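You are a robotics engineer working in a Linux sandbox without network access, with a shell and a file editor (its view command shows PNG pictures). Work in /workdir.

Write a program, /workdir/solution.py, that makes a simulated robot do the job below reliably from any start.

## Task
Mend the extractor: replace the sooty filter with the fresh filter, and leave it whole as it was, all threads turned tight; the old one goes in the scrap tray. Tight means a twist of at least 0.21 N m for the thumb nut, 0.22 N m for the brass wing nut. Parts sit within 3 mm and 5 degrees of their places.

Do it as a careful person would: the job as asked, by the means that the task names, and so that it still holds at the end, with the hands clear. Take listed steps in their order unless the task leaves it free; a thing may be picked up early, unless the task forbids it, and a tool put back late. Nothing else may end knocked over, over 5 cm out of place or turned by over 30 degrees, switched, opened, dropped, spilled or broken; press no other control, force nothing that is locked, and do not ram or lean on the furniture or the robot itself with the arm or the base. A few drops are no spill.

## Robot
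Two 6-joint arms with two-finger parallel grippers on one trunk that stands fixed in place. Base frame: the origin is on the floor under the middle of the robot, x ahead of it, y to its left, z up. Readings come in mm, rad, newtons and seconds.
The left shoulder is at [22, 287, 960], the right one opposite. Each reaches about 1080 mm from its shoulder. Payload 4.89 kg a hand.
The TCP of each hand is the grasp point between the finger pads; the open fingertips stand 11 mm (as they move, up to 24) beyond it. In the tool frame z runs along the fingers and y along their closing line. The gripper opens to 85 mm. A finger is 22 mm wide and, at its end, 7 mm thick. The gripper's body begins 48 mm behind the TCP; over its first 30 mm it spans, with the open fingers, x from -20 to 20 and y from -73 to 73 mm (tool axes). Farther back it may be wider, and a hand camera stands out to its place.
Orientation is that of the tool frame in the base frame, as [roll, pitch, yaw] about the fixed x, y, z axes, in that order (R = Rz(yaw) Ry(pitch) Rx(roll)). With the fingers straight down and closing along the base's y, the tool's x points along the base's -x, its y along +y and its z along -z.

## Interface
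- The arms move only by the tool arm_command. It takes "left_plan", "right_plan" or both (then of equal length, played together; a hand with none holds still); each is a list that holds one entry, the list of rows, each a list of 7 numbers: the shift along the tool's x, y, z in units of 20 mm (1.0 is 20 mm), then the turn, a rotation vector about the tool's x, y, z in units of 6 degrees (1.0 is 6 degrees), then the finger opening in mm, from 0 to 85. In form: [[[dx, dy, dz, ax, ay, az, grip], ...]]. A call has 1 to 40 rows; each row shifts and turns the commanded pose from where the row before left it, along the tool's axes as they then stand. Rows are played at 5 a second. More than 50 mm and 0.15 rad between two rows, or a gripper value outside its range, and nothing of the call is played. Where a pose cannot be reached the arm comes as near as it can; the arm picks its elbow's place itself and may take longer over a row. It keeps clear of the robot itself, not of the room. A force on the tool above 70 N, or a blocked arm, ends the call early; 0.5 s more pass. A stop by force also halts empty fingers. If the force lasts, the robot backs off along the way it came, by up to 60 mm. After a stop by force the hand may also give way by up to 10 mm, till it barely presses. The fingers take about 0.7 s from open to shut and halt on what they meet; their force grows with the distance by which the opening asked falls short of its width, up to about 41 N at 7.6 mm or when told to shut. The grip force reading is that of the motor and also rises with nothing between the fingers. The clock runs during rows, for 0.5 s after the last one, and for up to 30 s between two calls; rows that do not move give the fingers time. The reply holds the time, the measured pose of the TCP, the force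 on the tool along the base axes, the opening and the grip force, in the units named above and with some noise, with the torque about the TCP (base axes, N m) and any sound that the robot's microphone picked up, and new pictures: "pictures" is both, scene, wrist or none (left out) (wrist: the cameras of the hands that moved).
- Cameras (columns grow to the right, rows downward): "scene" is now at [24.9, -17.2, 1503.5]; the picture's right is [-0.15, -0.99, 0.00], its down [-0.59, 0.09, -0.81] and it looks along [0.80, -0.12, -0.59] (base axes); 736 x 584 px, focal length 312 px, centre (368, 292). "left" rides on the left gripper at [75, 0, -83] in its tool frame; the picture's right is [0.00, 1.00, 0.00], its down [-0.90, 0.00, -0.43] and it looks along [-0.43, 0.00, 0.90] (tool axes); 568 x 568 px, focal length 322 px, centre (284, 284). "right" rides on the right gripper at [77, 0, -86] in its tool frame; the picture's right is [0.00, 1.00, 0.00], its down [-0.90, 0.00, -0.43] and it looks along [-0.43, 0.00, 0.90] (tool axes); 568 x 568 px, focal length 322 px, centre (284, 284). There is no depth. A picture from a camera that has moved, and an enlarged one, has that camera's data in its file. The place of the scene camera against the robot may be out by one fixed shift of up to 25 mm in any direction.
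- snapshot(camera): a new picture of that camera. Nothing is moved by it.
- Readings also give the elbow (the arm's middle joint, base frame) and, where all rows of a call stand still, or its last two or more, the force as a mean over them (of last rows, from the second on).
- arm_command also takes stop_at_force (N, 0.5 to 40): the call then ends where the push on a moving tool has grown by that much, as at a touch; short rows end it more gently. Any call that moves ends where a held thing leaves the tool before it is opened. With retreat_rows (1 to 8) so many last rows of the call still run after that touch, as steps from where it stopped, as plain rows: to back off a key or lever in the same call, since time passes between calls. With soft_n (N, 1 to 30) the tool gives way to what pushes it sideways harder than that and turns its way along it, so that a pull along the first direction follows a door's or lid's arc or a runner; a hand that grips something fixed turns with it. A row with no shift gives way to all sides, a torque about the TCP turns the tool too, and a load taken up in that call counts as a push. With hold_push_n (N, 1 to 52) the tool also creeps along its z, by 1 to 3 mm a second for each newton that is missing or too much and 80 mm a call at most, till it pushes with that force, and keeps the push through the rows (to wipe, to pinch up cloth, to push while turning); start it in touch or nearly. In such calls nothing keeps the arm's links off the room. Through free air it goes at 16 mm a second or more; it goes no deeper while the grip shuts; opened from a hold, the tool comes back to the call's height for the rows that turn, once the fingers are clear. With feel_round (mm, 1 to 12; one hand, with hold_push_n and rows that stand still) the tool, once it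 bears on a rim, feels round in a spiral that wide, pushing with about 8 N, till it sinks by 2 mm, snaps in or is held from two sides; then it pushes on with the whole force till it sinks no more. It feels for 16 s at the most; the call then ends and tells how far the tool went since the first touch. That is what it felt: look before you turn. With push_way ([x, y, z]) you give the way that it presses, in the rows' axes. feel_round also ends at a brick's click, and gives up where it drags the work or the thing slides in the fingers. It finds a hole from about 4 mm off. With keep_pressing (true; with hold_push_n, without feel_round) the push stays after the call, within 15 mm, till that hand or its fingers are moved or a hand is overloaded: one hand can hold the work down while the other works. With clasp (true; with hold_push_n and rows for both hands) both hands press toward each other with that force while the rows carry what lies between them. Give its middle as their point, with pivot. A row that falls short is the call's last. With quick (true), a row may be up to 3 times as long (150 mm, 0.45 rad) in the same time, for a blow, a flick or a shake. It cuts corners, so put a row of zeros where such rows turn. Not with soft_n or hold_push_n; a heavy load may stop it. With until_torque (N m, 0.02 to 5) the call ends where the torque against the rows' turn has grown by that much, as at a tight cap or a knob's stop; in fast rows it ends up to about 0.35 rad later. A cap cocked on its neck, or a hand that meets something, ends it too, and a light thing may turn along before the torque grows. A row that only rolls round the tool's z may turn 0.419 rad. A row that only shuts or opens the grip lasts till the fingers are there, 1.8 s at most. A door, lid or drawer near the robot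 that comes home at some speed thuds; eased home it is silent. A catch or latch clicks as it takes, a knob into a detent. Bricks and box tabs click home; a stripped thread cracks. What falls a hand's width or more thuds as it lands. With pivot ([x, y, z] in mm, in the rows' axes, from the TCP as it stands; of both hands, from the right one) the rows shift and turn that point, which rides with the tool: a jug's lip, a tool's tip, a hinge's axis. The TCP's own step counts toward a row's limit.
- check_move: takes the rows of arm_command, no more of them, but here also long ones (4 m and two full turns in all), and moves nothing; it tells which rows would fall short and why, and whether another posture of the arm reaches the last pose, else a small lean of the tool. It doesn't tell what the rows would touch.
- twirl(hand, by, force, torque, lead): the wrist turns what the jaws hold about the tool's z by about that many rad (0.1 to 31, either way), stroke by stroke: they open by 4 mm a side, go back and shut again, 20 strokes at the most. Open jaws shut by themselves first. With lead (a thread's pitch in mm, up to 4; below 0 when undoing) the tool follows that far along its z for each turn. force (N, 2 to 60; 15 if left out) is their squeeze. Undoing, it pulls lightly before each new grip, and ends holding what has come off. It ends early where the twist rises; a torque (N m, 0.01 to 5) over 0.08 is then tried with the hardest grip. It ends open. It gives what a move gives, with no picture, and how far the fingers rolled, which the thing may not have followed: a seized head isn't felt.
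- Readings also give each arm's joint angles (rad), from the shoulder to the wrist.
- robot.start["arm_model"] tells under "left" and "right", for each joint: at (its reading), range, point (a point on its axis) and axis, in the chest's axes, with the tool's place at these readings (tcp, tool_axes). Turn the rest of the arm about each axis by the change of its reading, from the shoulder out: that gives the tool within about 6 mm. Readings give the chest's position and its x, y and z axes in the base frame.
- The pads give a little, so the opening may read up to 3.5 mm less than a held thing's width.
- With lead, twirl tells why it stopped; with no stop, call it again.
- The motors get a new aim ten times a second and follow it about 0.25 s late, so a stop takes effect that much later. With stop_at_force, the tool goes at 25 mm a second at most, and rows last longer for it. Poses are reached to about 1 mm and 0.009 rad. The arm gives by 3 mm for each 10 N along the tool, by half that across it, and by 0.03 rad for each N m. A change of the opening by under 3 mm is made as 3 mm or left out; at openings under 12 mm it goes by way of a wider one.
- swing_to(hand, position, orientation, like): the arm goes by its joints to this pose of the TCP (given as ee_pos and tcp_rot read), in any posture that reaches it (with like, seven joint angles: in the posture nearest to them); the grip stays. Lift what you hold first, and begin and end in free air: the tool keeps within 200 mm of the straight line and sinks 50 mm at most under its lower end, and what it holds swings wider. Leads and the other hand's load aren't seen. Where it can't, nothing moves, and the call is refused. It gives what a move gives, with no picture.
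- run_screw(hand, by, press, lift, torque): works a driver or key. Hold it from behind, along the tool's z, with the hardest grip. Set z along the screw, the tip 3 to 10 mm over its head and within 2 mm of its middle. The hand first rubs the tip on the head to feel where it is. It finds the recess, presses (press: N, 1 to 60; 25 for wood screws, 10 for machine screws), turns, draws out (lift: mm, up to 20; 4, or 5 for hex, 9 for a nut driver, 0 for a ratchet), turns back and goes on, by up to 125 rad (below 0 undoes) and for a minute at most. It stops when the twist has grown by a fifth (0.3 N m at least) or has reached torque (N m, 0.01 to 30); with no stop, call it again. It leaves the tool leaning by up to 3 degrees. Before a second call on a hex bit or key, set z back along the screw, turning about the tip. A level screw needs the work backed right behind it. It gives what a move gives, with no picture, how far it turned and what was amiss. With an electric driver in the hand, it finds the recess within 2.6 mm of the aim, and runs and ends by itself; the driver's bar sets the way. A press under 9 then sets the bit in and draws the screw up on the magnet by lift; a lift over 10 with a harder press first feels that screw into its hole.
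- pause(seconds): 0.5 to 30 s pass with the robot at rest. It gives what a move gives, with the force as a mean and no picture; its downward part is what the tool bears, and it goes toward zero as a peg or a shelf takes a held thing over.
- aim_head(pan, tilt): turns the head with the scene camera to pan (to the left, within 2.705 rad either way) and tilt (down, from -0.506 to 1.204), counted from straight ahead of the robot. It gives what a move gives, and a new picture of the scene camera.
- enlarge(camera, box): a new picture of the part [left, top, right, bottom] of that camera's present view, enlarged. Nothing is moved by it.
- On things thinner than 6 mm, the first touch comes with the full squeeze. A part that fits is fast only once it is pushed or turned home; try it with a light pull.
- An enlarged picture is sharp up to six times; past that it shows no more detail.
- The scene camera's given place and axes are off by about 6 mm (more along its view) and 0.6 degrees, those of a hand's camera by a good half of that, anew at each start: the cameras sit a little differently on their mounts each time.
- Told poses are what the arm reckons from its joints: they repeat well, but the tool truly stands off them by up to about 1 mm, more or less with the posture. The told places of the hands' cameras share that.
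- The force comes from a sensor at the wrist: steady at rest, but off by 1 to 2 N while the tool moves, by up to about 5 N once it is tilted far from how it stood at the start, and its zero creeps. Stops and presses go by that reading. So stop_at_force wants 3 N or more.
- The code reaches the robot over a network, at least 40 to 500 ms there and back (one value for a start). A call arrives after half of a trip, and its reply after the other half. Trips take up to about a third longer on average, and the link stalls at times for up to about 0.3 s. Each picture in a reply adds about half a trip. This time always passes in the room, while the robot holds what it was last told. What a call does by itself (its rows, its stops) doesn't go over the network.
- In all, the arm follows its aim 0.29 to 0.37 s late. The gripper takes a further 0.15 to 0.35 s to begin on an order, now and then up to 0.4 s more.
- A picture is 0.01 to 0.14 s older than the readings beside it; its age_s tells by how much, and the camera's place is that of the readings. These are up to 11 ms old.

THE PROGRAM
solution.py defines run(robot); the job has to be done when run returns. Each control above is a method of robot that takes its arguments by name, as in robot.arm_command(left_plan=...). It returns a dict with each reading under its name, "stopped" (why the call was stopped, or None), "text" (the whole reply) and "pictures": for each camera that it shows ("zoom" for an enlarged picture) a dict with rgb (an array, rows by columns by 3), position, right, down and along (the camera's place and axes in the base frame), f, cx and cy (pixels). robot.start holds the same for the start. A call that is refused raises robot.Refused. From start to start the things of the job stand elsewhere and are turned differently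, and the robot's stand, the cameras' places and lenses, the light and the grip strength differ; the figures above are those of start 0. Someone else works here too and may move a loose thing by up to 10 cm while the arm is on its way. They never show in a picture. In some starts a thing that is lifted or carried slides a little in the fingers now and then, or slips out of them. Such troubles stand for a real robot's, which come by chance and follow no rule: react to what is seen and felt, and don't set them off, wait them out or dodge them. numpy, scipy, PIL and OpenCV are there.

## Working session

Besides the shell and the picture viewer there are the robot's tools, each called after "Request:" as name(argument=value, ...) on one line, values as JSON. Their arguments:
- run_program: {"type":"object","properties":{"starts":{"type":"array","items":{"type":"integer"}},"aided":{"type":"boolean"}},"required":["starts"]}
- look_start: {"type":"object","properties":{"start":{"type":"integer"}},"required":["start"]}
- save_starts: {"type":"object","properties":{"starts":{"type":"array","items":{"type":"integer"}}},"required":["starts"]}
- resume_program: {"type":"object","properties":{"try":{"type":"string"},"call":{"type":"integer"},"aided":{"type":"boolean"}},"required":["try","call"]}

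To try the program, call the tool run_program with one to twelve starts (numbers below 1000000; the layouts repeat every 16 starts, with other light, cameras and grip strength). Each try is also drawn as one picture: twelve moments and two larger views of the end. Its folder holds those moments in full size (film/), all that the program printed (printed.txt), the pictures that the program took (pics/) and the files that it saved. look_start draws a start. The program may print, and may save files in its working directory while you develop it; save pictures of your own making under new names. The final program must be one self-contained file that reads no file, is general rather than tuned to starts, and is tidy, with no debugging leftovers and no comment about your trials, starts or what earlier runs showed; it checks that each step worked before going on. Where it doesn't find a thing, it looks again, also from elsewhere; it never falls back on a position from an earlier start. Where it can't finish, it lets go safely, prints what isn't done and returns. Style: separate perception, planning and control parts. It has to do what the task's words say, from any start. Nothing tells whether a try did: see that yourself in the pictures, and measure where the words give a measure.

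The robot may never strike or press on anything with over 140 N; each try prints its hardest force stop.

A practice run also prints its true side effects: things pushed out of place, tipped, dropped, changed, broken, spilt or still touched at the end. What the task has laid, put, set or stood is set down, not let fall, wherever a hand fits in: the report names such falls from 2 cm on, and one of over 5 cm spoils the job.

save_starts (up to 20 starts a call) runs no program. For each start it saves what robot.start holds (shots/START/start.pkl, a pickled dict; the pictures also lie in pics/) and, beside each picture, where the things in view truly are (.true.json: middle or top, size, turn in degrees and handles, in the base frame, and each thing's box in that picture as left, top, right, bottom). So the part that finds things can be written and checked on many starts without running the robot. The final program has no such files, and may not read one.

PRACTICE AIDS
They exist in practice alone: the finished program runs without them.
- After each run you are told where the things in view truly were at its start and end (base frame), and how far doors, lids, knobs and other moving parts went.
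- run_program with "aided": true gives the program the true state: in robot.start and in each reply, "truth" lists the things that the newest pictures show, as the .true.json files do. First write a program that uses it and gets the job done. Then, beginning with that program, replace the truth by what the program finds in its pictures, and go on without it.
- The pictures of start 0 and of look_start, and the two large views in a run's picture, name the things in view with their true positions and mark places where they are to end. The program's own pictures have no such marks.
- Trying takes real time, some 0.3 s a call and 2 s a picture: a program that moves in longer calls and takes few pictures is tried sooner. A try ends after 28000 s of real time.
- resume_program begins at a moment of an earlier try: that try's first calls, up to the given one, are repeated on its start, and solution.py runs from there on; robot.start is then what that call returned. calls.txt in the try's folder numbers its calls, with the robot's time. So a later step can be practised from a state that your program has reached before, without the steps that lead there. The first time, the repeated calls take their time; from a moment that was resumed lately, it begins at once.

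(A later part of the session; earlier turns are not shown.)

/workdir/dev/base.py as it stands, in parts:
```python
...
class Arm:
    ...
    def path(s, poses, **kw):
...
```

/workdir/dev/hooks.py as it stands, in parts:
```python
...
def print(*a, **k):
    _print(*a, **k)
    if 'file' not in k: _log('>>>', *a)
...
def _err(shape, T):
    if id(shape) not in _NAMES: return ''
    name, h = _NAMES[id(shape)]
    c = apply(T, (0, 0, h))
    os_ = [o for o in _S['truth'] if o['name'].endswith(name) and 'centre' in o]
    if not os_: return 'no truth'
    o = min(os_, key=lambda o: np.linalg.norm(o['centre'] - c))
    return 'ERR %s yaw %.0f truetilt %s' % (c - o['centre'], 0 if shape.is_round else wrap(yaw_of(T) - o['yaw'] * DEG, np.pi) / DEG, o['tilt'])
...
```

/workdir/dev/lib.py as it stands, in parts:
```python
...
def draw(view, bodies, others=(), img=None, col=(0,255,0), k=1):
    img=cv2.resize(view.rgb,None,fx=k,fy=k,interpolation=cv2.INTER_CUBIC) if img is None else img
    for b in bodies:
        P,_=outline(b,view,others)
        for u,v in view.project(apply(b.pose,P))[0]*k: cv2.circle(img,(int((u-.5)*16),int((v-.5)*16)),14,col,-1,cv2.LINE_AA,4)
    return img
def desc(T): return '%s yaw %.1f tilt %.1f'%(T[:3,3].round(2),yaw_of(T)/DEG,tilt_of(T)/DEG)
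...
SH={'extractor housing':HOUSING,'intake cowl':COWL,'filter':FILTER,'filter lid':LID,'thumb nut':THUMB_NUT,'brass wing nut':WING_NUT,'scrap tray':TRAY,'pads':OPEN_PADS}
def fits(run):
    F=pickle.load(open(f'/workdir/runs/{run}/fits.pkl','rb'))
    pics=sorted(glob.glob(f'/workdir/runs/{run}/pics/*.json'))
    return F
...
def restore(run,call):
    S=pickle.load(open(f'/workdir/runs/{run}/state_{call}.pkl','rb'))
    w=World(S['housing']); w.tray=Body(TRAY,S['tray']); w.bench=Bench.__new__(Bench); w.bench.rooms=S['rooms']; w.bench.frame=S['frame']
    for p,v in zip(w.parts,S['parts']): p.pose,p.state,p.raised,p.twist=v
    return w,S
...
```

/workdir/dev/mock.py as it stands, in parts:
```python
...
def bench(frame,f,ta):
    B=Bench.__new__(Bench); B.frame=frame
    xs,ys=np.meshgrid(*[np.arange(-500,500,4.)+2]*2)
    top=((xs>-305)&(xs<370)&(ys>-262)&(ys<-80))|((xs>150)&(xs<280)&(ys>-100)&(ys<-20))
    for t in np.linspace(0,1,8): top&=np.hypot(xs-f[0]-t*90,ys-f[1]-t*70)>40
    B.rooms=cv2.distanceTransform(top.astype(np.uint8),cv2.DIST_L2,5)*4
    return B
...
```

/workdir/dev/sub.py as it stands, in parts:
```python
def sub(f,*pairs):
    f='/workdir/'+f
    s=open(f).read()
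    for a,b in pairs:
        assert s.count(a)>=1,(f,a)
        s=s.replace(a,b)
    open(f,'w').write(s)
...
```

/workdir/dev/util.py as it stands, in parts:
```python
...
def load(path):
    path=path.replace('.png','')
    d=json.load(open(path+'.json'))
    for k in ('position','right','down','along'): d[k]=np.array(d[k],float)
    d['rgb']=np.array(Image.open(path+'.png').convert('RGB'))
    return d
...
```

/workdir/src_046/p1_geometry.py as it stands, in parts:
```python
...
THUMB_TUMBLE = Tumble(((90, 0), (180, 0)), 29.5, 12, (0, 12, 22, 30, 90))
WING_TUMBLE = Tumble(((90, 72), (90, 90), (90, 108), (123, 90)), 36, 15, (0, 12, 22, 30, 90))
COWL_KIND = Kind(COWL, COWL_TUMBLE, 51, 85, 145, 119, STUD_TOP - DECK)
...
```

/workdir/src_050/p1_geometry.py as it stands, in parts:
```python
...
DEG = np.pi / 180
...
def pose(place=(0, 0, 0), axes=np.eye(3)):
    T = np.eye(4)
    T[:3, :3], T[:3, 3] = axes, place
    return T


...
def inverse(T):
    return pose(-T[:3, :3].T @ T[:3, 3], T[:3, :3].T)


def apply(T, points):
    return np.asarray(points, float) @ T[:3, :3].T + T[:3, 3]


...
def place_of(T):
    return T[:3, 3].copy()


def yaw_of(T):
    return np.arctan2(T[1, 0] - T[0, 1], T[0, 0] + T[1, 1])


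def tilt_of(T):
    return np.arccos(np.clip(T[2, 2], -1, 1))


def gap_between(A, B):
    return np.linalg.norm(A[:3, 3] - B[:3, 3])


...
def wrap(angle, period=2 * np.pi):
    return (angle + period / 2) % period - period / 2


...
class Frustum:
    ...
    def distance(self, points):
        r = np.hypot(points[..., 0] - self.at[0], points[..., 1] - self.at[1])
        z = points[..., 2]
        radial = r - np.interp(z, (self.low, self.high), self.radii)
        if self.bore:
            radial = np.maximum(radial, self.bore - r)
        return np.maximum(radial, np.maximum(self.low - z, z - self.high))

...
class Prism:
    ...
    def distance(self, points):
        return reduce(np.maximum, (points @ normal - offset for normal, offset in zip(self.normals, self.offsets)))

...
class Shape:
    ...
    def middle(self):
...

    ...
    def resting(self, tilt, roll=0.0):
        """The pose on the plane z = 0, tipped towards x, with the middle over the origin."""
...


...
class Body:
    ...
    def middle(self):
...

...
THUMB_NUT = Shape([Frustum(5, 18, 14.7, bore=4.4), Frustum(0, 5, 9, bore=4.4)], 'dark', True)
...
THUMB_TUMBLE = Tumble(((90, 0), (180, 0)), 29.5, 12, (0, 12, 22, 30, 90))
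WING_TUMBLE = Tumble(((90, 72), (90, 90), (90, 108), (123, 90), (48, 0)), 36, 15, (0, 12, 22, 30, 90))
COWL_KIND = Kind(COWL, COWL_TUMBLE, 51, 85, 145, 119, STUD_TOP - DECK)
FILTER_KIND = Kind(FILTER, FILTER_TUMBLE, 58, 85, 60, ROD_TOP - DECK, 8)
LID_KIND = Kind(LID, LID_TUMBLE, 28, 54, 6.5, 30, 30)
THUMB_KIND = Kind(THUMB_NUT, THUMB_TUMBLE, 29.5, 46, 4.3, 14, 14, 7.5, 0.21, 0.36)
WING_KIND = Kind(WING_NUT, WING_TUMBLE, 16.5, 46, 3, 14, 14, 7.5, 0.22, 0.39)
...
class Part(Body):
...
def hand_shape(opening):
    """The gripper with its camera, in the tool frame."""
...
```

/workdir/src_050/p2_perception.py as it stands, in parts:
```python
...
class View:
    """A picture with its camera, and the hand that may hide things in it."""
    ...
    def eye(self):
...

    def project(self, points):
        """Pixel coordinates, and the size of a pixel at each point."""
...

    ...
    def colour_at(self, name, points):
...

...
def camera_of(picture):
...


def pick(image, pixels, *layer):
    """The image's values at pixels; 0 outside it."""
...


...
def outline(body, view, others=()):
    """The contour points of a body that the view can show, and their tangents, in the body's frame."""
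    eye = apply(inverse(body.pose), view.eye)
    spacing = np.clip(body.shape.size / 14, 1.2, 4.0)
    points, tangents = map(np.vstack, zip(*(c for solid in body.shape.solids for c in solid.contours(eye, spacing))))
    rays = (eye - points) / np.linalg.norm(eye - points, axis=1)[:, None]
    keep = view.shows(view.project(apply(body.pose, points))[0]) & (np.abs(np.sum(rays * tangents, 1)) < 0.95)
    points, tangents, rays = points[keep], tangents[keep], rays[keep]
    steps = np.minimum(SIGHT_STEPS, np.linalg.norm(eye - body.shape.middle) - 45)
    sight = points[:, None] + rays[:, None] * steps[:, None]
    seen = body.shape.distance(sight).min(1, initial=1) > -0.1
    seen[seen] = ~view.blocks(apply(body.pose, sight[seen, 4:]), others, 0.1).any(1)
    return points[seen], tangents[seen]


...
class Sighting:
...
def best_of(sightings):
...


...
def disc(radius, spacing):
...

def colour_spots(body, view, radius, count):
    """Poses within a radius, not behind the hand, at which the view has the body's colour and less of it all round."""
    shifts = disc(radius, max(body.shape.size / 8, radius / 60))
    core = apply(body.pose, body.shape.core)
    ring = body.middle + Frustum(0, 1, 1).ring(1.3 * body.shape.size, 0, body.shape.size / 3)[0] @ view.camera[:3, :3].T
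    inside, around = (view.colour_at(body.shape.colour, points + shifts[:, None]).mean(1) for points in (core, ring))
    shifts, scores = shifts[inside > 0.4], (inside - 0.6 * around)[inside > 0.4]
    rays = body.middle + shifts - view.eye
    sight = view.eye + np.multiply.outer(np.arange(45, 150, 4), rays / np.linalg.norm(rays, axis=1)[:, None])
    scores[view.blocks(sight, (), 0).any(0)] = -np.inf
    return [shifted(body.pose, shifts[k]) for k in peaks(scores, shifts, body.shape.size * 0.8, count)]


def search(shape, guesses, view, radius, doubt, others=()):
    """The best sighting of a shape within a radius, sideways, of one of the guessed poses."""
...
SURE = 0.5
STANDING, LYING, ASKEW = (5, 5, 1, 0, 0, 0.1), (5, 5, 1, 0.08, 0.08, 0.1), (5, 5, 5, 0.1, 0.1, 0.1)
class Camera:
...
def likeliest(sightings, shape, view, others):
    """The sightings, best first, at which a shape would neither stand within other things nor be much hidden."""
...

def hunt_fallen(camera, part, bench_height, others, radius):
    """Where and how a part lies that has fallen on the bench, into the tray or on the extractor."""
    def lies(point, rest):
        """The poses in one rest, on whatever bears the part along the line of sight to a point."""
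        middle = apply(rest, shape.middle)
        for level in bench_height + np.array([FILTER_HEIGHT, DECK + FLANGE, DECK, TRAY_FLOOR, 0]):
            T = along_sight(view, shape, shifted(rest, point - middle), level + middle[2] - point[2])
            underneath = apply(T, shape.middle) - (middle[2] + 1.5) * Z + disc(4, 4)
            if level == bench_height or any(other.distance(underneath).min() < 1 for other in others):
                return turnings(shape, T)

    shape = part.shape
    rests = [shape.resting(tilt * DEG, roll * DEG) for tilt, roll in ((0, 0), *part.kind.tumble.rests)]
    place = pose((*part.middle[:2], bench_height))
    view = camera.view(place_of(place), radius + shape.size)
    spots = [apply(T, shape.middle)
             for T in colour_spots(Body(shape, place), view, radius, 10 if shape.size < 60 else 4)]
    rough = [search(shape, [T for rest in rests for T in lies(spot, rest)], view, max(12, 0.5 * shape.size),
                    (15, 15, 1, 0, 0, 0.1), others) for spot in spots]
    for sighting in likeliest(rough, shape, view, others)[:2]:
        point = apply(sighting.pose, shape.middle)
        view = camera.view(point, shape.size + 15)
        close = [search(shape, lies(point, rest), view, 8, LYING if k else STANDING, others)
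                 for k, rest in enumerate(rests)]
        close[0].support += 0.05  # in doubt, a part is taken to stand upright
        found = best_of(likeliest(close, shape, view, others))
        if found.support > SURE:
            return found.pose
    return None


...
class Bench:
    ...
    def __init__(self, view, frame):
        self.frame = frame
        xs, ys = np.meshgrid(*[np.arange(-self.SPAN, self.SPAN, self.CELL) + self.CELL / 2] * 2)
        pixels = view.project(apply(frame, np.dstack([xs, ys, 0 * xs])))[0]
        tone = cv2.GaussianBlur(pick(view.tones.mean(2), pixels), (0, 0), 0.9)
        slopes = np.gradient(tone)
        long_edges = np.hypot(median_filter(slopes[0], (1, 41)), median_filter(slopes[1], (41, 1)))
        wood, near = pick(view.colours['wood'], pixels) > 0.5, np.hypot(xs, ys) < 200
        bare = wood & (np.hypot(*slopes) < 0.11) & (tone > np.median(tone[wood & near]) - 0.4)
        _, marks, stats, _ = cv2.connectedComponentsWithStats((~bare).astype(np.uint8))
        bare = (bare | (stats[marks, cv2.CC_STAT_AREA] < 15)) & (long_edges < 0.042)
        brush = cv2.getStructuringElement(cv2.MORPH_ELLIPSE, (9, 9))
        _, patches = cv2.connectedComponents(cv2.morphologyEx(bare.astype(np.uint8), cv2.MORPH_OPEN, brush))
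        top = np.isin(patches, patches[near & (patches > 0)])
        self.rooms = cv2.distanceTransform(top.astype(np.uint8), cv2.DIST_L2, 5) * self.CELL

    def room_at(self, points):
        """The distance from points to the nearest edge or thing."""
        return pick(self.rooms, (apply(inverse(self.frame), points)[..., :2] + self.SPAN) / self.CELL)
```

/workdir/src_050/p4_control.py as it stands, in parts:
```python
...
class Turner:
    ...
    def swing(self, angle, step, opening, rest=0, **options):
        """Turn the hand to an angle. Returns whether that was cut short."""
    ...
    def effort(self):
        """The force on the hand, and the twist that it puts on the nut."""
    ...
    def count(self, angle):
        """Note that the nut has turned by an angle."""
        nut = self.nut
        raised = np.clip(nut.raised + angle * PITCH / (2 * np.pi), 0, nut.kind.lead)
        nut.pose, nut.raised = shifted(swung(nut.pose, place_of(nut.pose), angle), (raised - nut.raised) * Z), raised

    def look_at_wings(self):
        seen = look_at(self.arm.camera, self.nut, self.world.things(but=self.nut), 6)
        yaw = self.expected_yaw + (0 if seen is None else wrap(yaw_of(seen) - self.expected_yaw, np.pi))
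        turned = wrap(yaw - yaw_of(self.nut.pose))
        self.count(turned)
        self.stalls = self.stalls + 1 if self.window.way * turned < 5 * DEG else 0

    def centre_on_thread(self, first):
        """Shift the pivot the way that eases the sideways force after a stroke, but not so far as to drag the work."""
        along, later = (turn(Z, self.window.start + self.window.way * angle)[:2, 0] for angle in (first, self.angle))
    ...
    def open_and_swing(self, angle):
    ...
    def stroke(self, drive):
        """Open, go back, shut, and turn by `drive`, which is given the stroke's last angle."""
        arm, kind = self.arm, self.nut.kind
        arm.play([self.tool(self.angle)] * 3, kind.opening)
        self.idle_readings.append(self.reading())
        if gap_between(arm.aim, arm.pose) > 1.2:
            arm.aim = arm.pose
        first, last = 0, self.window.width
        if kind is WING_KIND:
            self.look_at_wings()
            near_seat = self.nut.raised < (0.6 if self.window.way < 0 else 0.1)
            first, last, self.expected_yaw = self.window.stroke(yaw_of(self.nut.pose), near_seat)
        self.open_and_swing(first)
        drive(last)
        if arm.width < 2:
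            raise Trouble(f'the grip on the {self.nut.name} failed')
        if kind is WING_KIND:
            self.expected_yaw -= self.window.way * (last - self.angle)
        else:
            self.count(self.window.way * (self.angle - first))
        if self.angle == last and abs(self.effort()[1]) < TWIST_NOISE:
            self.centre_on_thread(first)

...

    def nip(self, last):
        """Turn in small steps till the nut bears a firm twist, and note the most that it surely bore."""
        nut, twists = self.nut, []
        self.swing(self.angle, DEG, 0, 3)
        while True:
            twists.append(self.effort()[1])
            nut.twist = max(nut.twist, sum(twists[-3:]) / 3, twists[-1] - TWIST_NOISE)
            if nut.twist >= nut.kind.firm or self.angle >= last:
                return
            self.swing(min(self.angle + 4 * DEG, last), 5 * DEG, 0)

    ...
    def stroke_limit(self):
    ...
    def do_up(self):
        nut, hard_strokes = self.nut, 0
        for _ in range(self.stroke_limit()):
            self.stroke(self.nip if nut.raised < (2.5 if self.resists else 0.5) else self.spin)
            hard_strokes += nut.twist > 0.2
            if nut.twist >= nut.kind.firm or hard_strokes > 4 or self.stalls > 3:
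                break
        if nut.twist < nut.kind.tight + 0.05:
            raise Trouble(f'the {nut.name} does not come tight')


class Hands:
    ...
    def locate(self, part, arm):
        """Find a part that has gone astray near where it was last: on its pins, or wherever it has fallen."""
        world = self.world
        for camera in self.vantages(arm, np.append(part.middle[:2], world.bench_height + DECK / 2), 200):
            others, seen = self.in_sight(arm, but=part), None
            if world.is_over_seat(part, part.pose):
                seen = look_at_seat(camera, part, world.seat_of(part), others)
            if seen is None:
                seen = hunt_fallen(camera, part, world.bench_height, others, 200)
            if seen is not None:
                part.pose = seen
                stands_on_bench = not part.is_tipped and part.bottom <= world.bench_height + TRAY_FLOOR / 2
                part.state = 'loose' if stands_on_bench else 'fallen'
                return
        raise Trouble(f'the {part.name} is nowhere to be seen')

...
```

View /tmp/a.png

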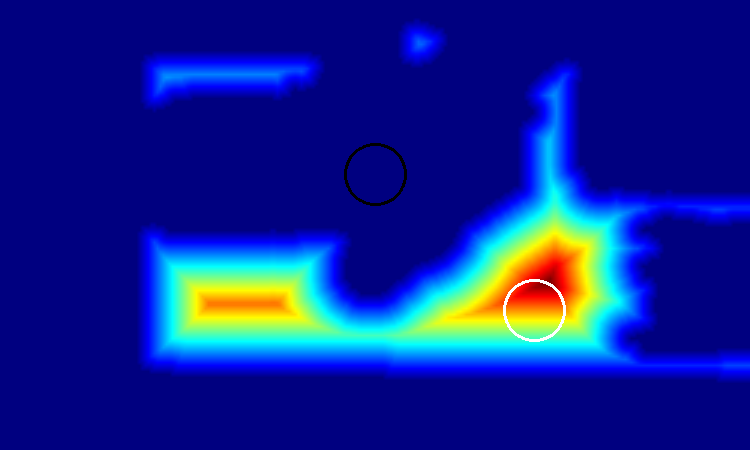

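```bash
cd /workdir; grep -n -B14 -A8 "does not come off" runs/051_start311/log.txt | cut -c1-150 | sed 's/no truth//'; echo; grep -B16 -A10 "sticks" runs/051_start308/log.txt | cut -c1-150| sed 's/no truth//'
```

```text
36- 249.6 #96   stroke h3.1 a54 w35.2  F [1.6 0.2 0.4] tw 0.03 piv [825.9  44.4] st 0 p34 sup 0.79 y130 z981.8 
37- 260.8 #100   stroke h3.3 a54 w15.6  F [-3.2 -1.2  0.9] tw 0.07 piv [825.7  44.2] st 0 p35 sup 0.78 y-177 z982.0 
38- 270.8 #104   stroke h3.6 a54 w16.1  F [0.2 0.4 0.2] tw 0.06 piv [825.7  44.2] st 0 p36 sup 0.80 y-90 z982.9 
39- 282.0 #108   stroke h3.7 a54 w35.2  F [-0.5 -1.4  0.5] tw 0.01 piv [825.7  44.1] st 0 p37 sup 0.79 y-50 z982.5 
40- 293.4 #112   stroke h3.9 a54 w15.6  F [-0.  -5.   2.7] tw 0.10 piv [825.9  44.1] st 0 p38 sup 0.78 y4 z982.6 
41- 304.1 #116   stroke h4.2 a54 w16.1  F [-2.6 -1.1  0.8] tw 0.14 piv [825.7  44.1] st 0 p39 sup 0.79 y90 z983.3 
42- 315.4 #120   stroke h4.4 a54 w35.2  F [ 0.5 -0.2  0.7] tw 0.07 piv [825.8  44.2] st 0 p40 sup 0.79 y130 z983.0 
43- 326.6 #124   stroke h4.5 a54 w15.6  F [-0.8 -4.   0.7] tw 0.08 piv [825.9  44.1] st 0 p41 sup 0.77 y-177 z983.3 
44- 336.6 #128   stroke h4.8 a54 w16.1  F [-1.1 -0.2  0.8] tw 0.10 piv [825.8  44.1] st 0 p42 sup 0.81 y-90 z983.9 
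45- 348.2 #132   stroke h5.0 a54 w15.6  F [-3.1  3.1 -0. ] tw 0.05 piv [825.3  44.2] st 0 p43 sup 0.78 y-50 z984.0 
46- 359.7 #136   stroke h5.0 a54 w16.1  F [0.9 2.5 0.6] tw -0.00 piv [825.2  44.4] st 1 p44 sup 0.79 y-49 z983.9 
47- 370.9 #140   stroke h5.0 a54 w16.1  F [-0.3 -0.   0.4] tw 0.09 piv [825.2  44.4] st 2 p45 sup 0.79 y-49 z983.9 
48- 381.0 #144    !! stopped stopped in row 16 (right hand): the held thing left the tool; the commanded pose is now the measured one
49- 381.0 #144   stroke h5.0 a41 w16.1 RES F [ 0.5  0.3 -0.2] tw -0.05 piv [825.2  44.4] st 3 p46 sup 0.78 y-49 z984.0 
50: 385.6 #147 >>> Trying again: the right wing nut does not come off.
51- 391.2 #150 travel right [ 819.7  -11.9 1030.1] h84 l-63 off 0.5
52- 391.2 #151    look_at<confirm brass wing nut p47 sup 0.82 [824.   44.  983.4] y-63 t0 
53- 391.2 #152    look_at<confirm extractor housing p48 sup 0.57 [765.6 100.  901. ] y-44 t0 
54- 394.8 #153 travel right [ 818.   -13.5 1030. ] h84 l-63 off 0.8
55- 394.8 #154    look_at<confirm brass wing nut p49 sup 0.82 [824.   44.2 983.4] y-63 t0 
56- 399.8 #157    look_at<approach brass wing nut p50 sup 0.82 [823.9  43.5 983.8] y-63 t0 
57- 401.9 #158 window right start 56 W 54 [ 823.3   30.3 1007.8] h84 l-63
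58- 408.6 #162   stroke h5.0 a54 w16.1 RES F [4.3 0.1 0.7] tw 0.16 piv [823.9  43.5] st 0 p51 sup 0.83 y-63 z983.9 

1685.2 #672 travel right [ 817.8 -300.8  976. ] h243 l22 off 0.6
1685.2 #673    look_at<confirm brass wing nut p152 sup 0.82 [ 831.2 -276.6  900.9] y75 t0 
1690.0 #676    look_at<approach brass wing nut p153 sup 0.82 [ 830.7 -277.   901.1] y75 t0 
1703.6 #680 travel right [ 828.7  -34.1 1038.1] h287 l22 off 0.6
1703.6 #681    sighting<look_at_load brass wing nut p154 sup 0.60 [ 827.4  -25.6 1005.7] y123 t1 
1703.6 #681    sighting<look_at_load brass wing nut p154 sup 0.81 [ 826.9  -25.7 1005.6] y124 t2 
1703.6 #681    sighting<look_at_load brass wing nut p154 sup 0.82 [ 826.7  -25.6 1005.5] y124 t3 
1706.9 #683    look_at<put_on extractor housing p155 sup 0.85 [768.2  32.6 900.5] y-46 t0 
1712.7 #686 lower -> 8.7 lat [-0.  -1.3] w 15.6
1715.9 #687   press [ 0.  -0.1  0.1] [ 0.4 -2.4  8.2]
1732.9 #688 >>> Trying again: the right wing nut slipped out of the fingers.
1737.0 #691    look_at_seat<locate brass wing nut p156 sup 0.83 [827.3 -27.6 988.4] y-82 t1 
1737.0 #691 LOCATED right wing nut fallen p156 [827.3 -27.6 988.4] y-82 t1 ab [84.  0. 99.] none
1742.4 #692 travel right [ 824.2  -60.3 1061.1] h266 l31 off 0.7
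1742.4 #693    look_at<confirm brass wing nut p157 sup 0.82 [827.2 -28.4 988.6] y-82 t1 
1747.2 #696    look_at<approach brass wing nut p158 sup 0.86 [827.2 -28.  988.2] y-83 t1 
1753.8 #700 >>> Trying again: the right wing nut sticks.
1768.4 #703 travel right [ 818.2  -85.6 1036.1] h82 l-63 off 0.6
1768.4 #704    look_at<confirm brass wing nut p159 sup 0.76 [825.2 -30.3 988.3] y-75 t1 
1773.3 #707    look_at<approach brass wing nut p160 sup 0.75 [825.8 -29.9 988.1] y-75 t1 
1775.6 #708 window right start 112 W 60 [ 824.4  -43.4 1012.2] h82 l-63
1786.3 #712   stroke h7.5 a60 w16.8  F [-4.7  2.3  0.1] tw -0.13 piv [825.4 -29.4] st 0 p161 sup 0.77 y-75 z987.7 
1793.8 #716   stroke h7.3 a60 w16.0  F [-0.9  1.7  0. ] tw -0.05 piv [825.2 -29.3] st 0 p162 sup 0.79 y-136 z987.3 
1805.2 #720   stroke h7.2 a60 w36.0  F [0.5 1.8 3. ] tw -0.01 piv [825.3 -29.2] st 0 p163 sup 0.79 y-148 z986.6 
1816.8 #724   stroke h7.0 a60 w16.0  F [-1.8 -2.4  0.9] tw -0.03 piv [825.1 -29.3] st 0 p164 sup 0.80 y152 z986.3 
1826.8 #728   stroke h6.8 a60 w16.0  F [-1.3  1.2 -0.2] tw -0.02 piv [824.9 -29.1] st 0 p165 sup 0.83 y72 z986.3 
1838.9 #732   stroke h6.6 a60 w36.0  F [-0.9  1.   0. ] tw -0.03 piv [824.9 -29. ] st 0 p166 sup 0.82 y32 z986.1 
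```

```bash
cd /workdir; python - <<'EOF'
import sys; sys.path.insert(0,'dev')
from sub import sub
sub('src/p4_control.py',
("""        self.stalls = self.stalls + 1 if self.window.way * turned < 5 * DEG else 0
""","""        self.stalls = self.stalls + 1 if self.window.way * turned < 5 * DEG else 0
        if abs(turned) > 45 * DEG:  # whatever twist a nut bore, it was not home if it turned so far
            self.nut.twist = 0.0
"""),
("""            self.count(self.window.way * (self.angle - first))
""","""            self.count(self.window.way * (self.angle - first))
            self.stalls += self.nut.twist > 0.2
"""),
("""    def nip(self, last):
        \"\"\"Turn in small steps till the nut bears a firm twist, and note the most that it surely bore.\"\"\"
        nut, twists = self.nut, []
        self.swing(self.angle, DEG, 0, 3)
        while True:
            twists.append(self.effort()[1])
""","""    def idle_twist(self, last):
        \"\"\"The twist that the sensor reads over a stroke with open fingers, as a function of the angle.\"\"\"
        angles, twists = np.linspace(self.angle, last, 10), []
        for angle in angles:
            self.swing(angle, 8 * DEG * self.pace, self.nut.kind.opening)
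            twists.append(self.effort()[1])
        self.open_and_swing(angles[0])
        return partial(np.polyval, np.polyfit(angles, twists, 2 if last - angles[0] > 40 * DEG else 1))

    def nip(self, last):
        \"\"\"Turn in small steps till the nut bears a firm twist, and note the most that it surely bore.\"\"\"
        nut, twists, idle_twist = self.nut, [], self.idle_twist(last)
        self.swing(self.angle, DEG, 0, 3)
        while True:
            twists.append(self.effort()[1] - idle_twist(self.angle))
"""),
("""        nut, hard_strokes = self.nut, 0
        for _ in range(self.stroke_limit()):
            self.stroke(self.nip if nut.raised < (2.5 if self.resists else 0.5) else self.spin)
            hard_strokes += nut.twist > 0.2
            if nut.twist >= nut.kind.firm or hard_strokes > 4 or self.stalls > 3:
""","""        nut = self.nut
        for _ in range(self.stroke_limit()):
            self.stroke(self.nip if nut.raised < (2.5 if self.resists else 0.5) else self.spin)
            if nut.twist >= nut.kind.firm or self.stalls > 3:
"""),
("seen = hunt_fallen(camera, part, world.bench_height, others, 200)","seen = hunt_fallen(camera, part, world.bench, others, 200)"),
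)
sub('src/p2_perception.py',
("""def colour_spots(body, view, radius, count):
    \"\"\"Poses within a radius, not behind the hand, at which the view has the body's colour and less of it all round.\"\"\"
    shifts = disc(radius, max(body.shape.size / 8, radius / 60))
""","""def colour_spots(body, view, radius, count, bench=None):
    \"\"\"Poses within a radius, not behind the hand, at which the view has the body's colour and less of it all round.\"\"\"
    shifts = disc(radius, max(body.shape.size / 8, radius / 60))
    shifts = shifts[bench.lies_under(body.middle + shifts)] if bench else shifts
"""),
("""def hunt_fallen(camera, part, bench_height, others, radius):
    \"\"\"Where and how a part lies that has fallen on the bench, into the tray or on the extractor.\"\"\"
""","""def hunt_fallen(camera, part, bench, others, radius):
    \"\"\"Where and how a part lies, or leans, that has fallen on the bench, into the tray or on the extractor.\"\"\"
"""),
("""    shape = part.shape
    rests = [shape.resting(tilt * DEG, roll * DEG) for tilt, roll in ((0, 0), *part.kind.tumble.rests)]
""","""    def closely(point, candidates, doubt, favour):
        sightings = [search(shape, lies(point, rest), view, 8, doubt, others) for rest in candidates]
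        return [Sighting(seen.pose, seen.support + favour) for seen in likeliest(sightings, shape, view, others)]

    shape, bench_height = part.shape, bench.frame[2, 3]
    rests = [shape.resting(tilt * DEG, roll * DEG) for tilt, roll in ((0, 0), *part.kind.tumble.rests)]
    leanings = [shape.resting(tilt * DEG, roll * DEG) for tilt in (22, 45, 67, 90, 112, 135, 157)
                for roll in ((0,) if shape.is_round else range(0, 180, 30))]
"""),
("colour_spots(Body(shape, place), view, radius, 10 if shape.size < 60 else 4)]","colour_spots(Body(shape, place), view, radius, 10 if shape.size < 60 else 4, bench)]"),
("""        close = [search(shape, lies(point, rest), view, 8, LYING if k else STANDING, others)
                 for k, rest in enumerate(rests)]
        close[0].support += 0.05  # in doubt, a part is taken to stand upright
        found = best_of(likeliest(close, shape, view, others))
""","""        found = best_of(closely(point, rests[:1], STANDING, 0.05) + closely(point, rests[1:], LYING, 0))
        if found.support < SURE + 0.2:
            found = best_of([found, *closely(point, leanings, LYING, -0.1)])
"""),
("""        self.rooms = cv2.distanceTransform(top.astype(np.uint8), cv2.DIST_L2, 5) * self.CELL

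    def room_at(self, points):
        \"\"\"The distance from points to the nearest edge or thing.\"\"\"
        return pick(self.rooms, (apply(inverse(self.frame), points)[..., :2] + self.SPAN) / self.CELL)
""","""        self.rooms = cv2.distanceTransform(top.astype(np.uint8), cv2.DIST_L2, 5) * self.CELL

    def cells(self, points):
        return (apply(inverse(self.frame), points)[..., :2] + self.SPAN) / self.CELL

    def room_at(self, points):
        \"\"\"The distance from points to the nearest edge or thing.\"\"\"
        return pick(self.rooms, self.cells(points))

    def lies_under(self, points):
        \"\"\"Whether points are within, or just outside, the outline of the bench top.\"\"\"
        rim = cv2.convexHull(cv2.findNonZero(self.rooms))
        return np.array([cv2.pointPolygonTest(rim, cell, True) * self.CELL > -15 for cell in self.cells(points)])
"""))
sub('src/p1_geometry.py',("(123, 90), (48, 0)), 36","(123, 90)), 36"))
EOF
cat > dev/refall.py <<'EOF'
# re-run hunt_fallen on the saved pictures of logged runs
import sys; sys.path.insert(0,'/workdir/dev')
from lib import *
import time
KINDS={'brass wing nut':WING_KIND,'thumb nut':THUMB_KIND,'filter':FILTER_KIND,'filter lid':LID_KIND,'intake cowl':COWL_KIND}
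def pics_of(run):
    out=[]
    for j in glob.glob(f'/workdir/runs/{run}/pics/*.json'):
        if 'true' in j or '/000_' in j: continue
        out.append((int(os.path.basename(j).split('_')[0]),j[:-5],json.load(open(j))))
    return sorted(out,key=lambda o:o[0])
def cases(run):
    F=fits(run); P=pics_of(run)
    # the k-th distinct call with a fit is not the k-th picture; match by the camera's axes and order
    groups=[]
    for f in F:
        if f['caller'].startswith('hunt_fallen') or f['caller'].startswith('closely') or f['caller'].startswith('<listcomp><hunt_fallen'):
            if not groups or groups[-1][0]['call']!=f['call']: groups.append([])
            groups[-1].append(f)
    return groups,P
def view_of(f,P):
    best=None
    for n,b,d in P:
        e=np.linalg.norm(camera_of(d)[:3,:3]-f['camera'][:3,:3])*100+np.linalg.norm(np.array(d['position'])-f['camera'][:3,3])*0.05+abs(n-f['call']*1.1)*1e-3
        if e<3:
            yield n,b,d
def mk(f,b,d):
    return View(dict(d,rgb=cv2.imread(b+'.png')[...,::-1].copy()),f['camera'],Body(hand_shape(round(f['width'])),f['hand']))
class Cam:
    def __init__(s,views): s.views=views; s.n=0
    def view(s,place,radius):
        s.n+=1
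        if s.n==1: return s.views[0]
        def score(v):
            px,g=v.project(place); return np.abs(px-v.extent/2).max()/(v.extent.min()/2)>0.7,g
        return min(s.views,key=score)
if __name__=='__main__':
  for run in sys.argv[1:]:
    run,*only=run.split(':')
    groups,P=cases(run)
    states=sorted(int(os.path.basename(s)[6:-4]) for s in glob.glob(f'/workdir/runs/{run}/state_*.pkl'))
    for i,g in enumerate(groups):
        f=g[0]
        if f['radius']==8 or only and str(f['call']) not in only: continue
        c=list(view_of(f,P))
        if not c: continue
        c.sort(key=lambda o:o[2]['f']); views=[mk(f,b,d) for n,b,d in c if d['f']>0]
        w,S=restore(run,max(s for s in states if s<=f['call']))
        kind=KINDS[f['name']]; old=[h for h in (groups[i+1] if i+1<len(groups) else []) if h['radius']==8]
        ob=max(old,key=lambda h:h['support']) if old else None
        others=[Body(SH[n],T) for n,T in f['others'] if n in SH]
        centre=np.mean([place_of(h['guesses'][0]) for h in g],0) if ob is None else place_of(ob['pose'])
        lost=[p for p in w.parts if p.kind is kind and p.state=='lost']
        part=Part(kind.shape,lost[0].pose if lost else pose(centre),'p',kind,np.eye(4),'lost')
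        t=time.time(); T=hunt_fallen(Cam(views),part,w.bench,others,200)
        print(run,f['call'],f['name'],'old',ob and (desc(ob['pose']),round(ob['support'],2)),'| new',T is not None and desc(T),'%.0fs'%(time.time()-t),flush=True)
EOF
OMP_NUM_THREADS=1 python dev/refall.py 051_start407:472:477:482:486 047_start308:8:12
```

```text
051_start407 472 thumb nut old ('[530.41  75.32 920.7 ] yaw -51.6 tilt 90.1', np.float64(0.52)) | new [540.13  65.65 928.72] yaw 139.0 tilt 131.1 19s
051_start407 477 thumb nut old ('[501.03 -11.03 915.8 ] yaw -82.6 tilt 90.5', np.float64(0.7)) | new [508.74 -10.04 916.13] yaw -82.6 tilt 90.5 15s
051_start407 482 thumb nut old ('[370.82  -2.   916.33] yaw -85.1 tilt 90.7', np.float64(0.74)) | new [524.28  73.63 913.49] yaw -33.6 tilt 50.9 20s
051_start407 486 thumb nut old ('[403.08  41.18 916.66] yaw 138.9 tilt 90.2', np.float64(0.73)) | new False 0s
047_start308 8 brass wing nut old ('[823.18 -15.45 985.86] yaw 106.5 tilt 46.4', np.float64(0.82)) | new [824.53 -20.63 989.65] yaw 108.9 tilt 46.0 62s
047_start308 12 brass wing nut old ('[823.16 -15.46 985.87] yaw 106.5 tilt 46.3', np.float64(0.81)) | new [824.56 -20.57 989.63] yaw 109.0 tilt 45.9 61s
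```

```bash
cd /workdir; cat > /tmp/t2.py <<'EOF'
import sys; sys.path.insert(0,'/workdir/dev')
from refall import *
run='051_start407'
groups,P=cases(run)
ims=[]
for g in groups:
    f=max(g,key=lambda h:h['support'])
    if f['radius']!=8 or f['support']<0.5 or f['call']<475: continue
    c=[(n,b,d) for n,b,d in view_of(f,P)]
    views=[mk(f,b,d) for n,b,d in c]
    B=Body(THUMB_NUT,f['pose'])
    v=min(views,key=lambda v:(np.abs(v.project(B.middle)[0]-v.extent/2).max()>v.extent.min()/3,v.project(B.middle)[1]))
    others=[Body(SH[n],T) for n,T in f['others'] if n in SH]
    n1=len(outline(B,v,others)[0]); h=v.hand; v.hand=None; n0=len(outline(B,v,[])[0]); v.hand=h
    print(f['call'],round(f['support'],2),n1,n0,v.colour_at('dark',apply(B.pose,THUMB_NUT.core)).mean().round(2))
    if len(ims)<8: ims.append(cv2.resize(draw(v,[B],others)[...,::-1],(340,340)))
    if f['call']>540: break
cv2.imwrite('/tmp/a.png',np.vstack([np.hstack(ims[:4]),np.hstack(ims[4:8])]))
EOF
python /tmp/t2.py
```

```text
478 0.7 202 202 0.89
483 0.74 204 204 1.0
487 0.73 205 205 1.0
492 0.76 94 148 0.84
496 0.72 203 203 1.0
500 0.75 203 203 0.99
504 0.52 200 200 0.61
509 0.71 147 147 1.0
516 0.57 201 201 1.0
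520 0.72 202 202 1.0
524 0.66 148 148 1.0
528 0.7 204 204 1.0
532 0.67 149 149 0.92
542 0.69 201 201 1.0
```

View /tmp/a.png

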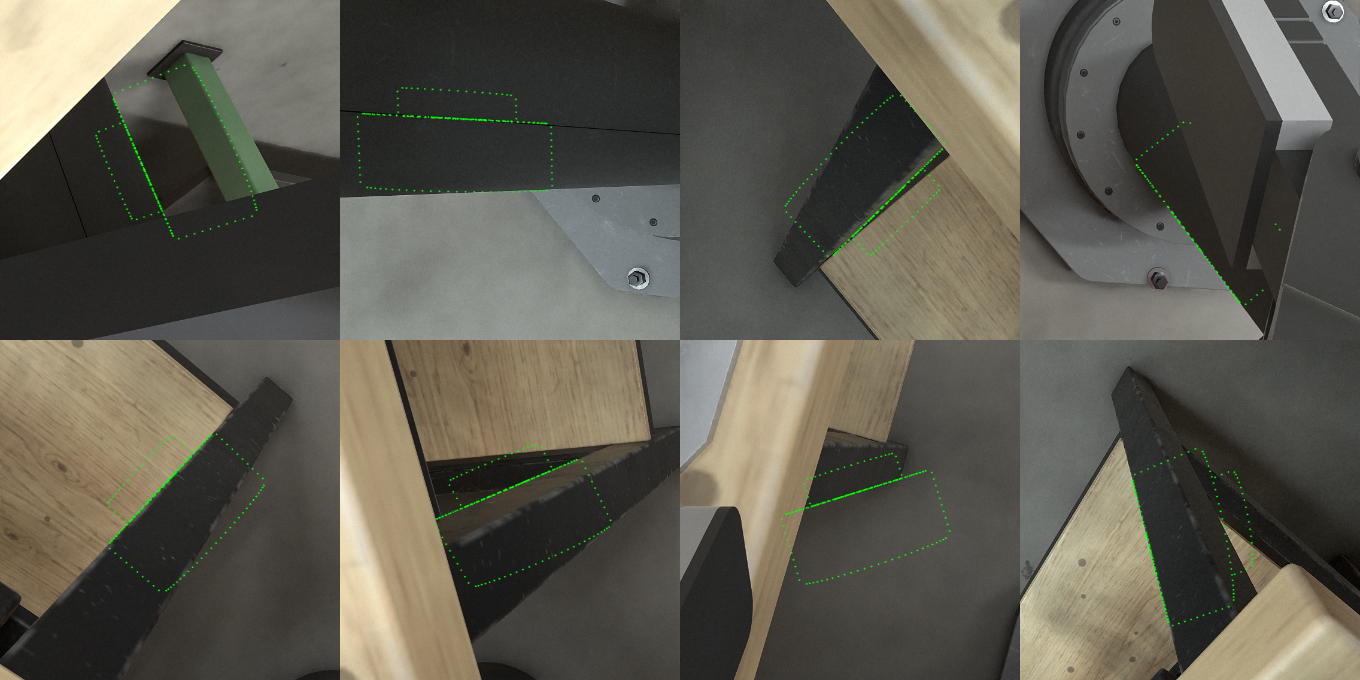

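```bash
cd /workdir; python - <<'EOF'
import sys; sys.path.insert(0,'dev')
from sub import sub
sub('src/p2_perception.py',
("""    return points[seen], tangents[seen]
""","""    pixels, grain = view.project(apply(body.pose, points[seen]))
    cells = (pixels * grain.max(initial=0) / (0.8 * spacing)).round() @ (1, 1j)
    apart = np.unique(cells, return_index=True)[1]  # points that fall together in the picture count once
    return points[seen][apart], tangents[seen][apart]
"""),
("""            underneath = apply(T, shape.middle) - (middle[2] + 1.5) * Z + disc(4, 4)
            if level == bench_height or any(other.distance(underneath).min() < 1 for other in others):
""","""            underneath = apply(T, shape.middle) - (middle[2] + 1.5) * Z + disc(8, 4)
            if level == bench_height or any(np.mean(other.distance(underneath) < 1) > 0.4 for other in others):
"""),
("range(0, 180, 30))]","range(0, 180, 45))]"),
("""        if found.support < SURE + 0.2:
""","""        if found.support < SURE + 0.2 and any(other.distance(point) < shape.size + 10 for other in others):
"""),
("self.CELL > -15 for","self.CELL > 0 for"),
("Whether points are within, or just outside, the outline of the bench top.","Whether points are within the outline of the bench top."),
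)
EOF
cat > dev/refit.py <<'EOF'
# re-run the logged searches of runs with the present code; compare
import sys; sys.path.insert(0,'/workdir/dev')
from lib import *
import collections
def picmap(run):
    calls=[int(l.split()[0]) for l in open(f'/workdir/runs/{run}/calls.txt') if l.split()[-1] in('enlarge','snapshot','aim_head')]
    js=sorted((j for j in glob.glob(f'/workdir/runs/{run}/pics/*.json') if 'true' not in j and '/000_' not in j),key=lambda j:int(os.path.basename(j).split('_')[0]))
    js=js[-len(calls):]; calls=calls[-len(js):]
    return dict(zip(calls,[j[:-5] for j in js]))
def view_for(f,M):
    b=M[f['call']]; d=json.load(open(b+'.json'))
    return View(dict(d,rgb=cv2.imread(b+'.png')[...,::-1].copy()),f['camera'],None if f['hand'] is None else Body(hand_shape(round(f['width'])),f['hand']))
if __name__=='__main__':
    R=collections.defaultdict(list)
    for run in sys.argv[1:]:
        M=picmap(run); last=None
        for f in fits(run):
            if f['name']=='pads' or f['call'] not in M or 'hunt' in f['caller'] or f['support']<0.55: continue
            if 'wings' in f['caller'] and f['call']%3: continue
            if 'load' in f['caller'] and len(f['guesses'])>30: continue
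            v=view_for(f,M); sh=SH[f['name']]
            r=search(sh,f['guesses'],v,f['radius'],f['doubt'],[Body(SH[n],T) for n,T in f['others'] if n in SH])
            d=gap_between(r.pose,f['pose']); a=0 if sh.is_round else abs(wrap(yaw_of(r.pose)-yaw_of(f['pose']),np.pi))/DEG
            R[f['name'],f['caller'].split('<')[1]].append((f['support'],r.support,d,a))
            if d>1 or a>2 or r.support<0.55: print(run,f['call'],f['caller'],f['name'],'%.2f %.2f d%.1f a%.1f'%(f['support'],r.support,d,a),flush=True)
    for k,v in sorted(R.items()):
        v=np.array(v); print(k,len(v),'old',v[:,0].mean().round(2),v[:,0].min().round(2),'new',v[:,1].mean().round(2),v[:,1].min().round(2),'d',v[:,2].mean().round(2),v[:,2].max().round(2),'a',v[:,3].max().round(1))
EOF
export OMP_NUM_THREADS=1; (python dev/refit.py 051_start401 051_start405 051_start212 051_start219 051_start227 > /tmp/r1.txt 2>&1 &); python dev/refit.py 051_start306 051_start310 051_start308 051_start311 051_start4 > /tmp/r2.txt 2>&1; sleep 20; cat /tmp/r1.txt; head -20 /tmp/r2.txt | grep 051_
```

```text
051_start401 325 look_at<confirm scrap tray 0.81 0.91 d1.4 a0.3
051_start401 504 sighting<look_at_load brass wing nut 0.77 0.77 d1.0 a0.0
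051_start227 389 look_at<release filter 0.77 0.78 d1.5 a0.0
051_start227 404 look_at<put_on extractor housing 0.77 0.77 d1.2 a0.2
051_start227 455 look_at<approach thumb nut 0.80 0.79 d2.9 a0.0
('brass wing nut', 'approach') 30 old 0.83 0.8 new 0.83 0.79 d 0.13 0.56 a 0.7
('brass wing nut', 'confirm') 30 old 0.82 0.76 new 0.81 0.76 d 0.09 0.26 a 0.6
('brass wing nut', 'look_at_load') 41 old 0.81 0.76 new 0.82 0.77 d 0.14 1.02 a 0.1
('brass wing nut', 'look_at_wings') 181 old 0.82 0.77 new 0.82 0.77 d 0.09 0.4 a 0.6
('brass wing nut', 'release') 20 old 0.82 0.78 new 0.82 0.78 d 0.11 0.28 a 0.1
('extractor housing', 'confirm') 2 old 0.82 0.79 new 0.82 0.79 d 0.1 0.11 a 0.1
('extractor housing', 'put_on') 30 old 0.86 0.73 new 0.86 0.74 d 0.19 1.2 a 0.3
('filter', 'approach') 11 old 0.79 0.77 new 0.82 0.8 d 0.05 0.12 a 0.0
('filter', 'confirm') 12 old 0.8 0.77 new 0.82 0.8 d 0.05 0.12 a 0.0
('filter', 'look_at_load') 34 old 0.81 0.77 new 0.84 0.8 d 0.09 0.23 a 0.0
('filter', 'release') 10 old 0.79 0.74 new 0.8 0.73 d 0.21 1.52 a 0.0
('filter lid', 'approach') 10 old 0.71 0.66 new 0.7 0.65 d 0.07 0.17 a 0.0
('filter lid', 'confirm') 11 old 0.68 0.63 new 0.69 0.63 d 0.12 0.41 a 0.0
('filter lid', 'look_at_load') 18 old 0.72 0.67 new 0.73 0.67 d 0.14 0.97 a 0.0
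('filter lid', 'release') 9 old 0.69 0.63 new 0.69 0.64 d 0.15 0.54 a 0.0
('intake cowl', 'approach') 10 old 0.83 0.78 new 0.82 0.77 d 0.12 0.34 a 0.2
('intake cowl', 'confirm') 11 old 0.82 0.75 new 0.81 0.73 d 0.24 0.55 a 0.3
('intake cowl', 'look_at_load') 31 old 0.83 0.75 new 0.82 0.75 d 0.14 0.59 a 0.2
('intake cowl', 'release') 10 old 0.82 0.73 new 0.81 0.71 d 0.28 0.58 a 0.2
('scrap tray', 'confirm') 7 old 0.86 0.81 new 0.88 0.81 d 0.22 1.44 a 0.3
('thumb nut', 'approach') 16 old 0.8 0.75 new 0.8 0.76 d 0.27 2.91 a 0.0
('thumb nut', 'confirm') 16 old 0.77 0.73 new 0.77 0.72 d 0.1 0.25 a 0.0
('thumb nut', 'look_at_load') 20 old 0.79 0.74 new 0.79 0.76 d 0.16 0.52 a 0.0
('thumb nut', 'release') 10 old 0.77 0.72 new 0.77 0.71 d 0.19 0.36 a 0.0
051_start306 280 look_at<confirm filter lid 0.67 0.53 d1.1 a0.0
051_start306 310 look_at<confirm scrap tray 0.87 0.94 d2.0 a0.1
051_start306 360 look_at<approach thumb nut 0.77 0.80 d1.6 a0.0
051_start306 480 sighting<look_at_load brass wing nut 0.78 0.78 d1.7 a0.0
051_start310 340 look_at<confirm scrap tray 0.95 0.87 d2.2 a0.1
051_start308 42 look_at<look_at_wings brass wing nut 0.81 0.80 d1.7 a0.1
051_start308 444 look_at<put_on extractor housing 0.82 0.76 d1.2 a0.3
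051_start311 242 look_at<confirm extractor housing 0.68 0.71 d3.3 a3.0
051_start4 63 look_at<look_at_wings brass wing nut 0.82 0.81 d1.3 a0.1
051_start4 177 look_at<look_at_wings brass wing nut 0.79 0.80 d1.1 a0.0
051_start4 306 look_at<confirm thumb nut 0.84 0.73 d2.3 a0.0
051_start4 385 look_at<confirm scrap tray 0.96 0.95 d3.1 a0.0
```

```bash
cd /workdir; python - <<'EOF'
import sys; sys.path.insert(0,'dev')
from sub import sub
sub('src/p2_perception.py',
("""    pixels, grain = view.project(apply(body.pose, points[seen]))
    cells = (pixels * grain.max(initial=0) / (0.8 * spacing)).round() @ (1, 1j)
    apart = np.unique(cells, return_index=True)[1]  # points that fall together in the picture count once
    return points[seen][apart], tangents[seen][apart]
""","""    if body.is_tipped and seen.any():  # rings that are seen edge-on fall on one line, which must count only once
        pixels, grain = view.project(apply(body.pose, points[seen]))
        cells = (pixels * grain.mean() / (0.8 * spacing)).round() @ (1, 1j)
        seen = np.flatnonzero(seen)[np.unique(cells, return_index=True)[1]]
    return points[seen], tangents[seen]
"""))
EOF
cat > dev/refall.py <<'EOF'
# re-run hunt_fallen on the saved pictures of logged runs
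import sys; sys.path.insert(0,'/workdir/dev')
from refit import *
import time
KINDS={'brass wing nut':WING_KIND,'thumb nut':THUMB_KIND,'filter':FILTER_KIND,'filter lid':LID_KIND,'intake cowl':COWL_KIND}
class Cam:
    def __init__(s,views): s.views=views; s.n=0
    def view(s,place,radius):
        s.n+=1
        if s.n==1: return s.views[0]
        def score(v):
            px,g=v.project(place); return np.abs(px-v.extent/2).max()/(v.extent.min()/2)>0.7,g
        return min(s.views,key=score)
if __name__=='__main__':
  for run in sys.argv[1:]:
    run,*only=run.split(':')
    try: M=picmap(run); F=fits(run)
    except Exception as e: continue
    groups=[]
    for f in F:
        if 'hunt_fallen' in f['caller'] or 'closely' in f['caller']:
            if f['call'] not in M: continue
            if not groups or groups[-1][0]['call']!=f['call']: groups.append([])
            groups[-1].append(f)
    states=sorted(int(os.path.basename(s)[6:-4]) for s in glob.glob(f'/workdir/runs/{run}/state_*.pkl'))
    for i,g in enumerate(groups):
        f=g[0]
        if f['radius']==8 or only and str(f['call']) not in only: continue
        zooms=[h for h in groups[i+1:i+3] if h[0]['radius']==8 and h[0]['call']<=f['call']+2]
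        views=[view_for(h[0],M) for h in [g]+zooms]
        w,S=restore(run,max([s for s in states if s<=f['call']] or states[:1]))
        kind=KINDS[f['name']]; old=[h for z in zooms for h in z]
        ob=max(old,key=lambda h:h['support']) if old else None
        others=[Body(SH[n],T) for n,T in f['others'] if n in SH]
        centre=np.mean([place_of(h['guesses'][0]) for h in g],0) if ob is None else place_of(ob['pose'])
        lost=[p for p in w.parts if p.kind is kind and p.state=='lost']
        part=Part(kind.shape,lost[0].pose if lost else pose(centre),'p',kind,np.eye(4),'lost')
        t=time.time(); T=hunt_fallen(Cam(views),part,w.bench,others,200)
        same=ob and T is not None and gap_between(T,ob['pose'])<2.5 and abs(tilt_of(T)-tilt_of(ob['pose']))<5*DEG
        print(run,f['call'],f['name'],'SAME t%.0f'%(tilt_of(T)/DEG) if same else ('old',ob and (desc(ob['pose']),'%.2f'%ob['support']),'| new',T is not None and desc(T)),'%.0fs'%(time.time()-t),flush=True)
EOF
export OMP_NUM_THREADS=1; (timeout 560 python dev/refall.py 051_start407:472:477:482:486:491:495:499 047_start308:8 048_start308 046_start308 051_start4 051_start405 > /tmp/r1.txt 2>&1 &); timeout 560 python dev/refall.py $(cd runs; grep -l "LOCATED.* fallen" 0{38,39,40,41,42,43,44}*/log.txt | sed 's/.log.txt//') > /tmp/r2.txt 2>&1; sleep 5; cat /tmp/r1.txt; echo; cat /tmp/r2.txt | cut -c1-190 | head -70
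```

```text
051_start407 472 thumb nut ('old', ('[530.41  75.32 920.7 ] yaw -51.6 tilt 90.1', '0.52'), '| new', '[540.06  65.48 928.22] yaw 141.0 tilt 131.0') 16s
051_start407 477 thumb nut ('old', ('[501.03 -11.03 915.8 ] yaw -82.6 tilt 90.5', '0.70'), '| new', '[506.63 -10.31 915.05] yaw -82.6 tilt 90.4') 12s
051_start407 482 thumb nut ('old', ('[370.82  -2.   916.33] yaw -85.1 tilt 90.7', '0.74'), '| new', '[524.33  73.65 913.27] yaw -33.5 tilt 50.6') 16s
051_start407 486 thumb nut ('old', ('[403.08  41.18 916.66] yaw 138.9 tilt 90.2', '0.73'), '| new', False) 0s
051_start407 491 thumb nut ('old', ('[301.18  46.33 916.69] yaw 85.8 tilt 89.5', '0.76'), '| new', False) 0s
051_start407 495 thumb nut ('old', ('[347.16  17.28 916.57] yaw 129.9 tilt 90.2', '0.72'), '| new', False) 0s
051_start407 499 thumb nut ('old', ('[421.79  18.67 916.79] yaw 150.8 tilt 90.2', '0.75'), '| new', False) 0s
046_start308 411 filter SAME t0 4s
046_start308 716 brass wing nut ('old', ('[822.1  -10.67 981.12] yaw -72.4 tilt 0.0', '0.46'), '| new', '[823.13 -14.86 985.6 ] yaw 110.1 tilt 46.1') 40s
051_start4 403 filter SAME t0 2s
051_start4 454 thumb nut SAME t0 15s
051_start4 468 thumb nut SAME t0 9s
051_start405 385 thumb nut SAME t0 13s

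039_start16 224 intake cowl ('old', None, '| new', '[ 737.02 -328.17  900.19] yaw 45.0 tilt 0.0') 44s
039_start16 311 filter ('old', None, '| new', '[657.25 -13.17 975.99] yaw -0.0 tilt 0.0') 14s
039_start16 345 filter ('old', None, '| new', '[656.23 -62.79 976.22] yaw 0.0 tilt 0.0') 5s
039_start16 535 brass wing nut ('old', None, '| new', '[428.42   3.12 900.  ] yaw -5.6 tilt 0.0') 24s
039_start18 111 brass wing nut ('old', None, '| new', '[ 757.71 -245.2   900.09] yaw 25.4 tilt 0.0') 32s
039_start18 201 brass wing nut ('old', None, '| new', '[ 610.64 -225.93  900.6 ] yaw 30.7 tilt 0.0') 24s
039_start18 300 filter lid ('old', None, '| new', '[640.49 -51.41 974.97] yaw -0.0 tilt 0.0') 11s
039_start18 348 filter ('old', None, '| new', '[ 514.65 -143.84  901.33] yaw 0.0 tilt 0.0') 6s
039_start18 383 filter lid ('old', None, '| new', '[641.14 -51.73 975.29] yaw -0.0 tilt 0.0') 3s
Traceback (most recent call last):
  File "/workdir/dev/refall.py", line 35, in <module>
    centre=np.mean([place_of(h['guesses'][0]) for h in g],0) if ob is None else place_of(ob['pose'])
                             ~~~~~~~~~~~~^^^
IndexError: list index out of range
```

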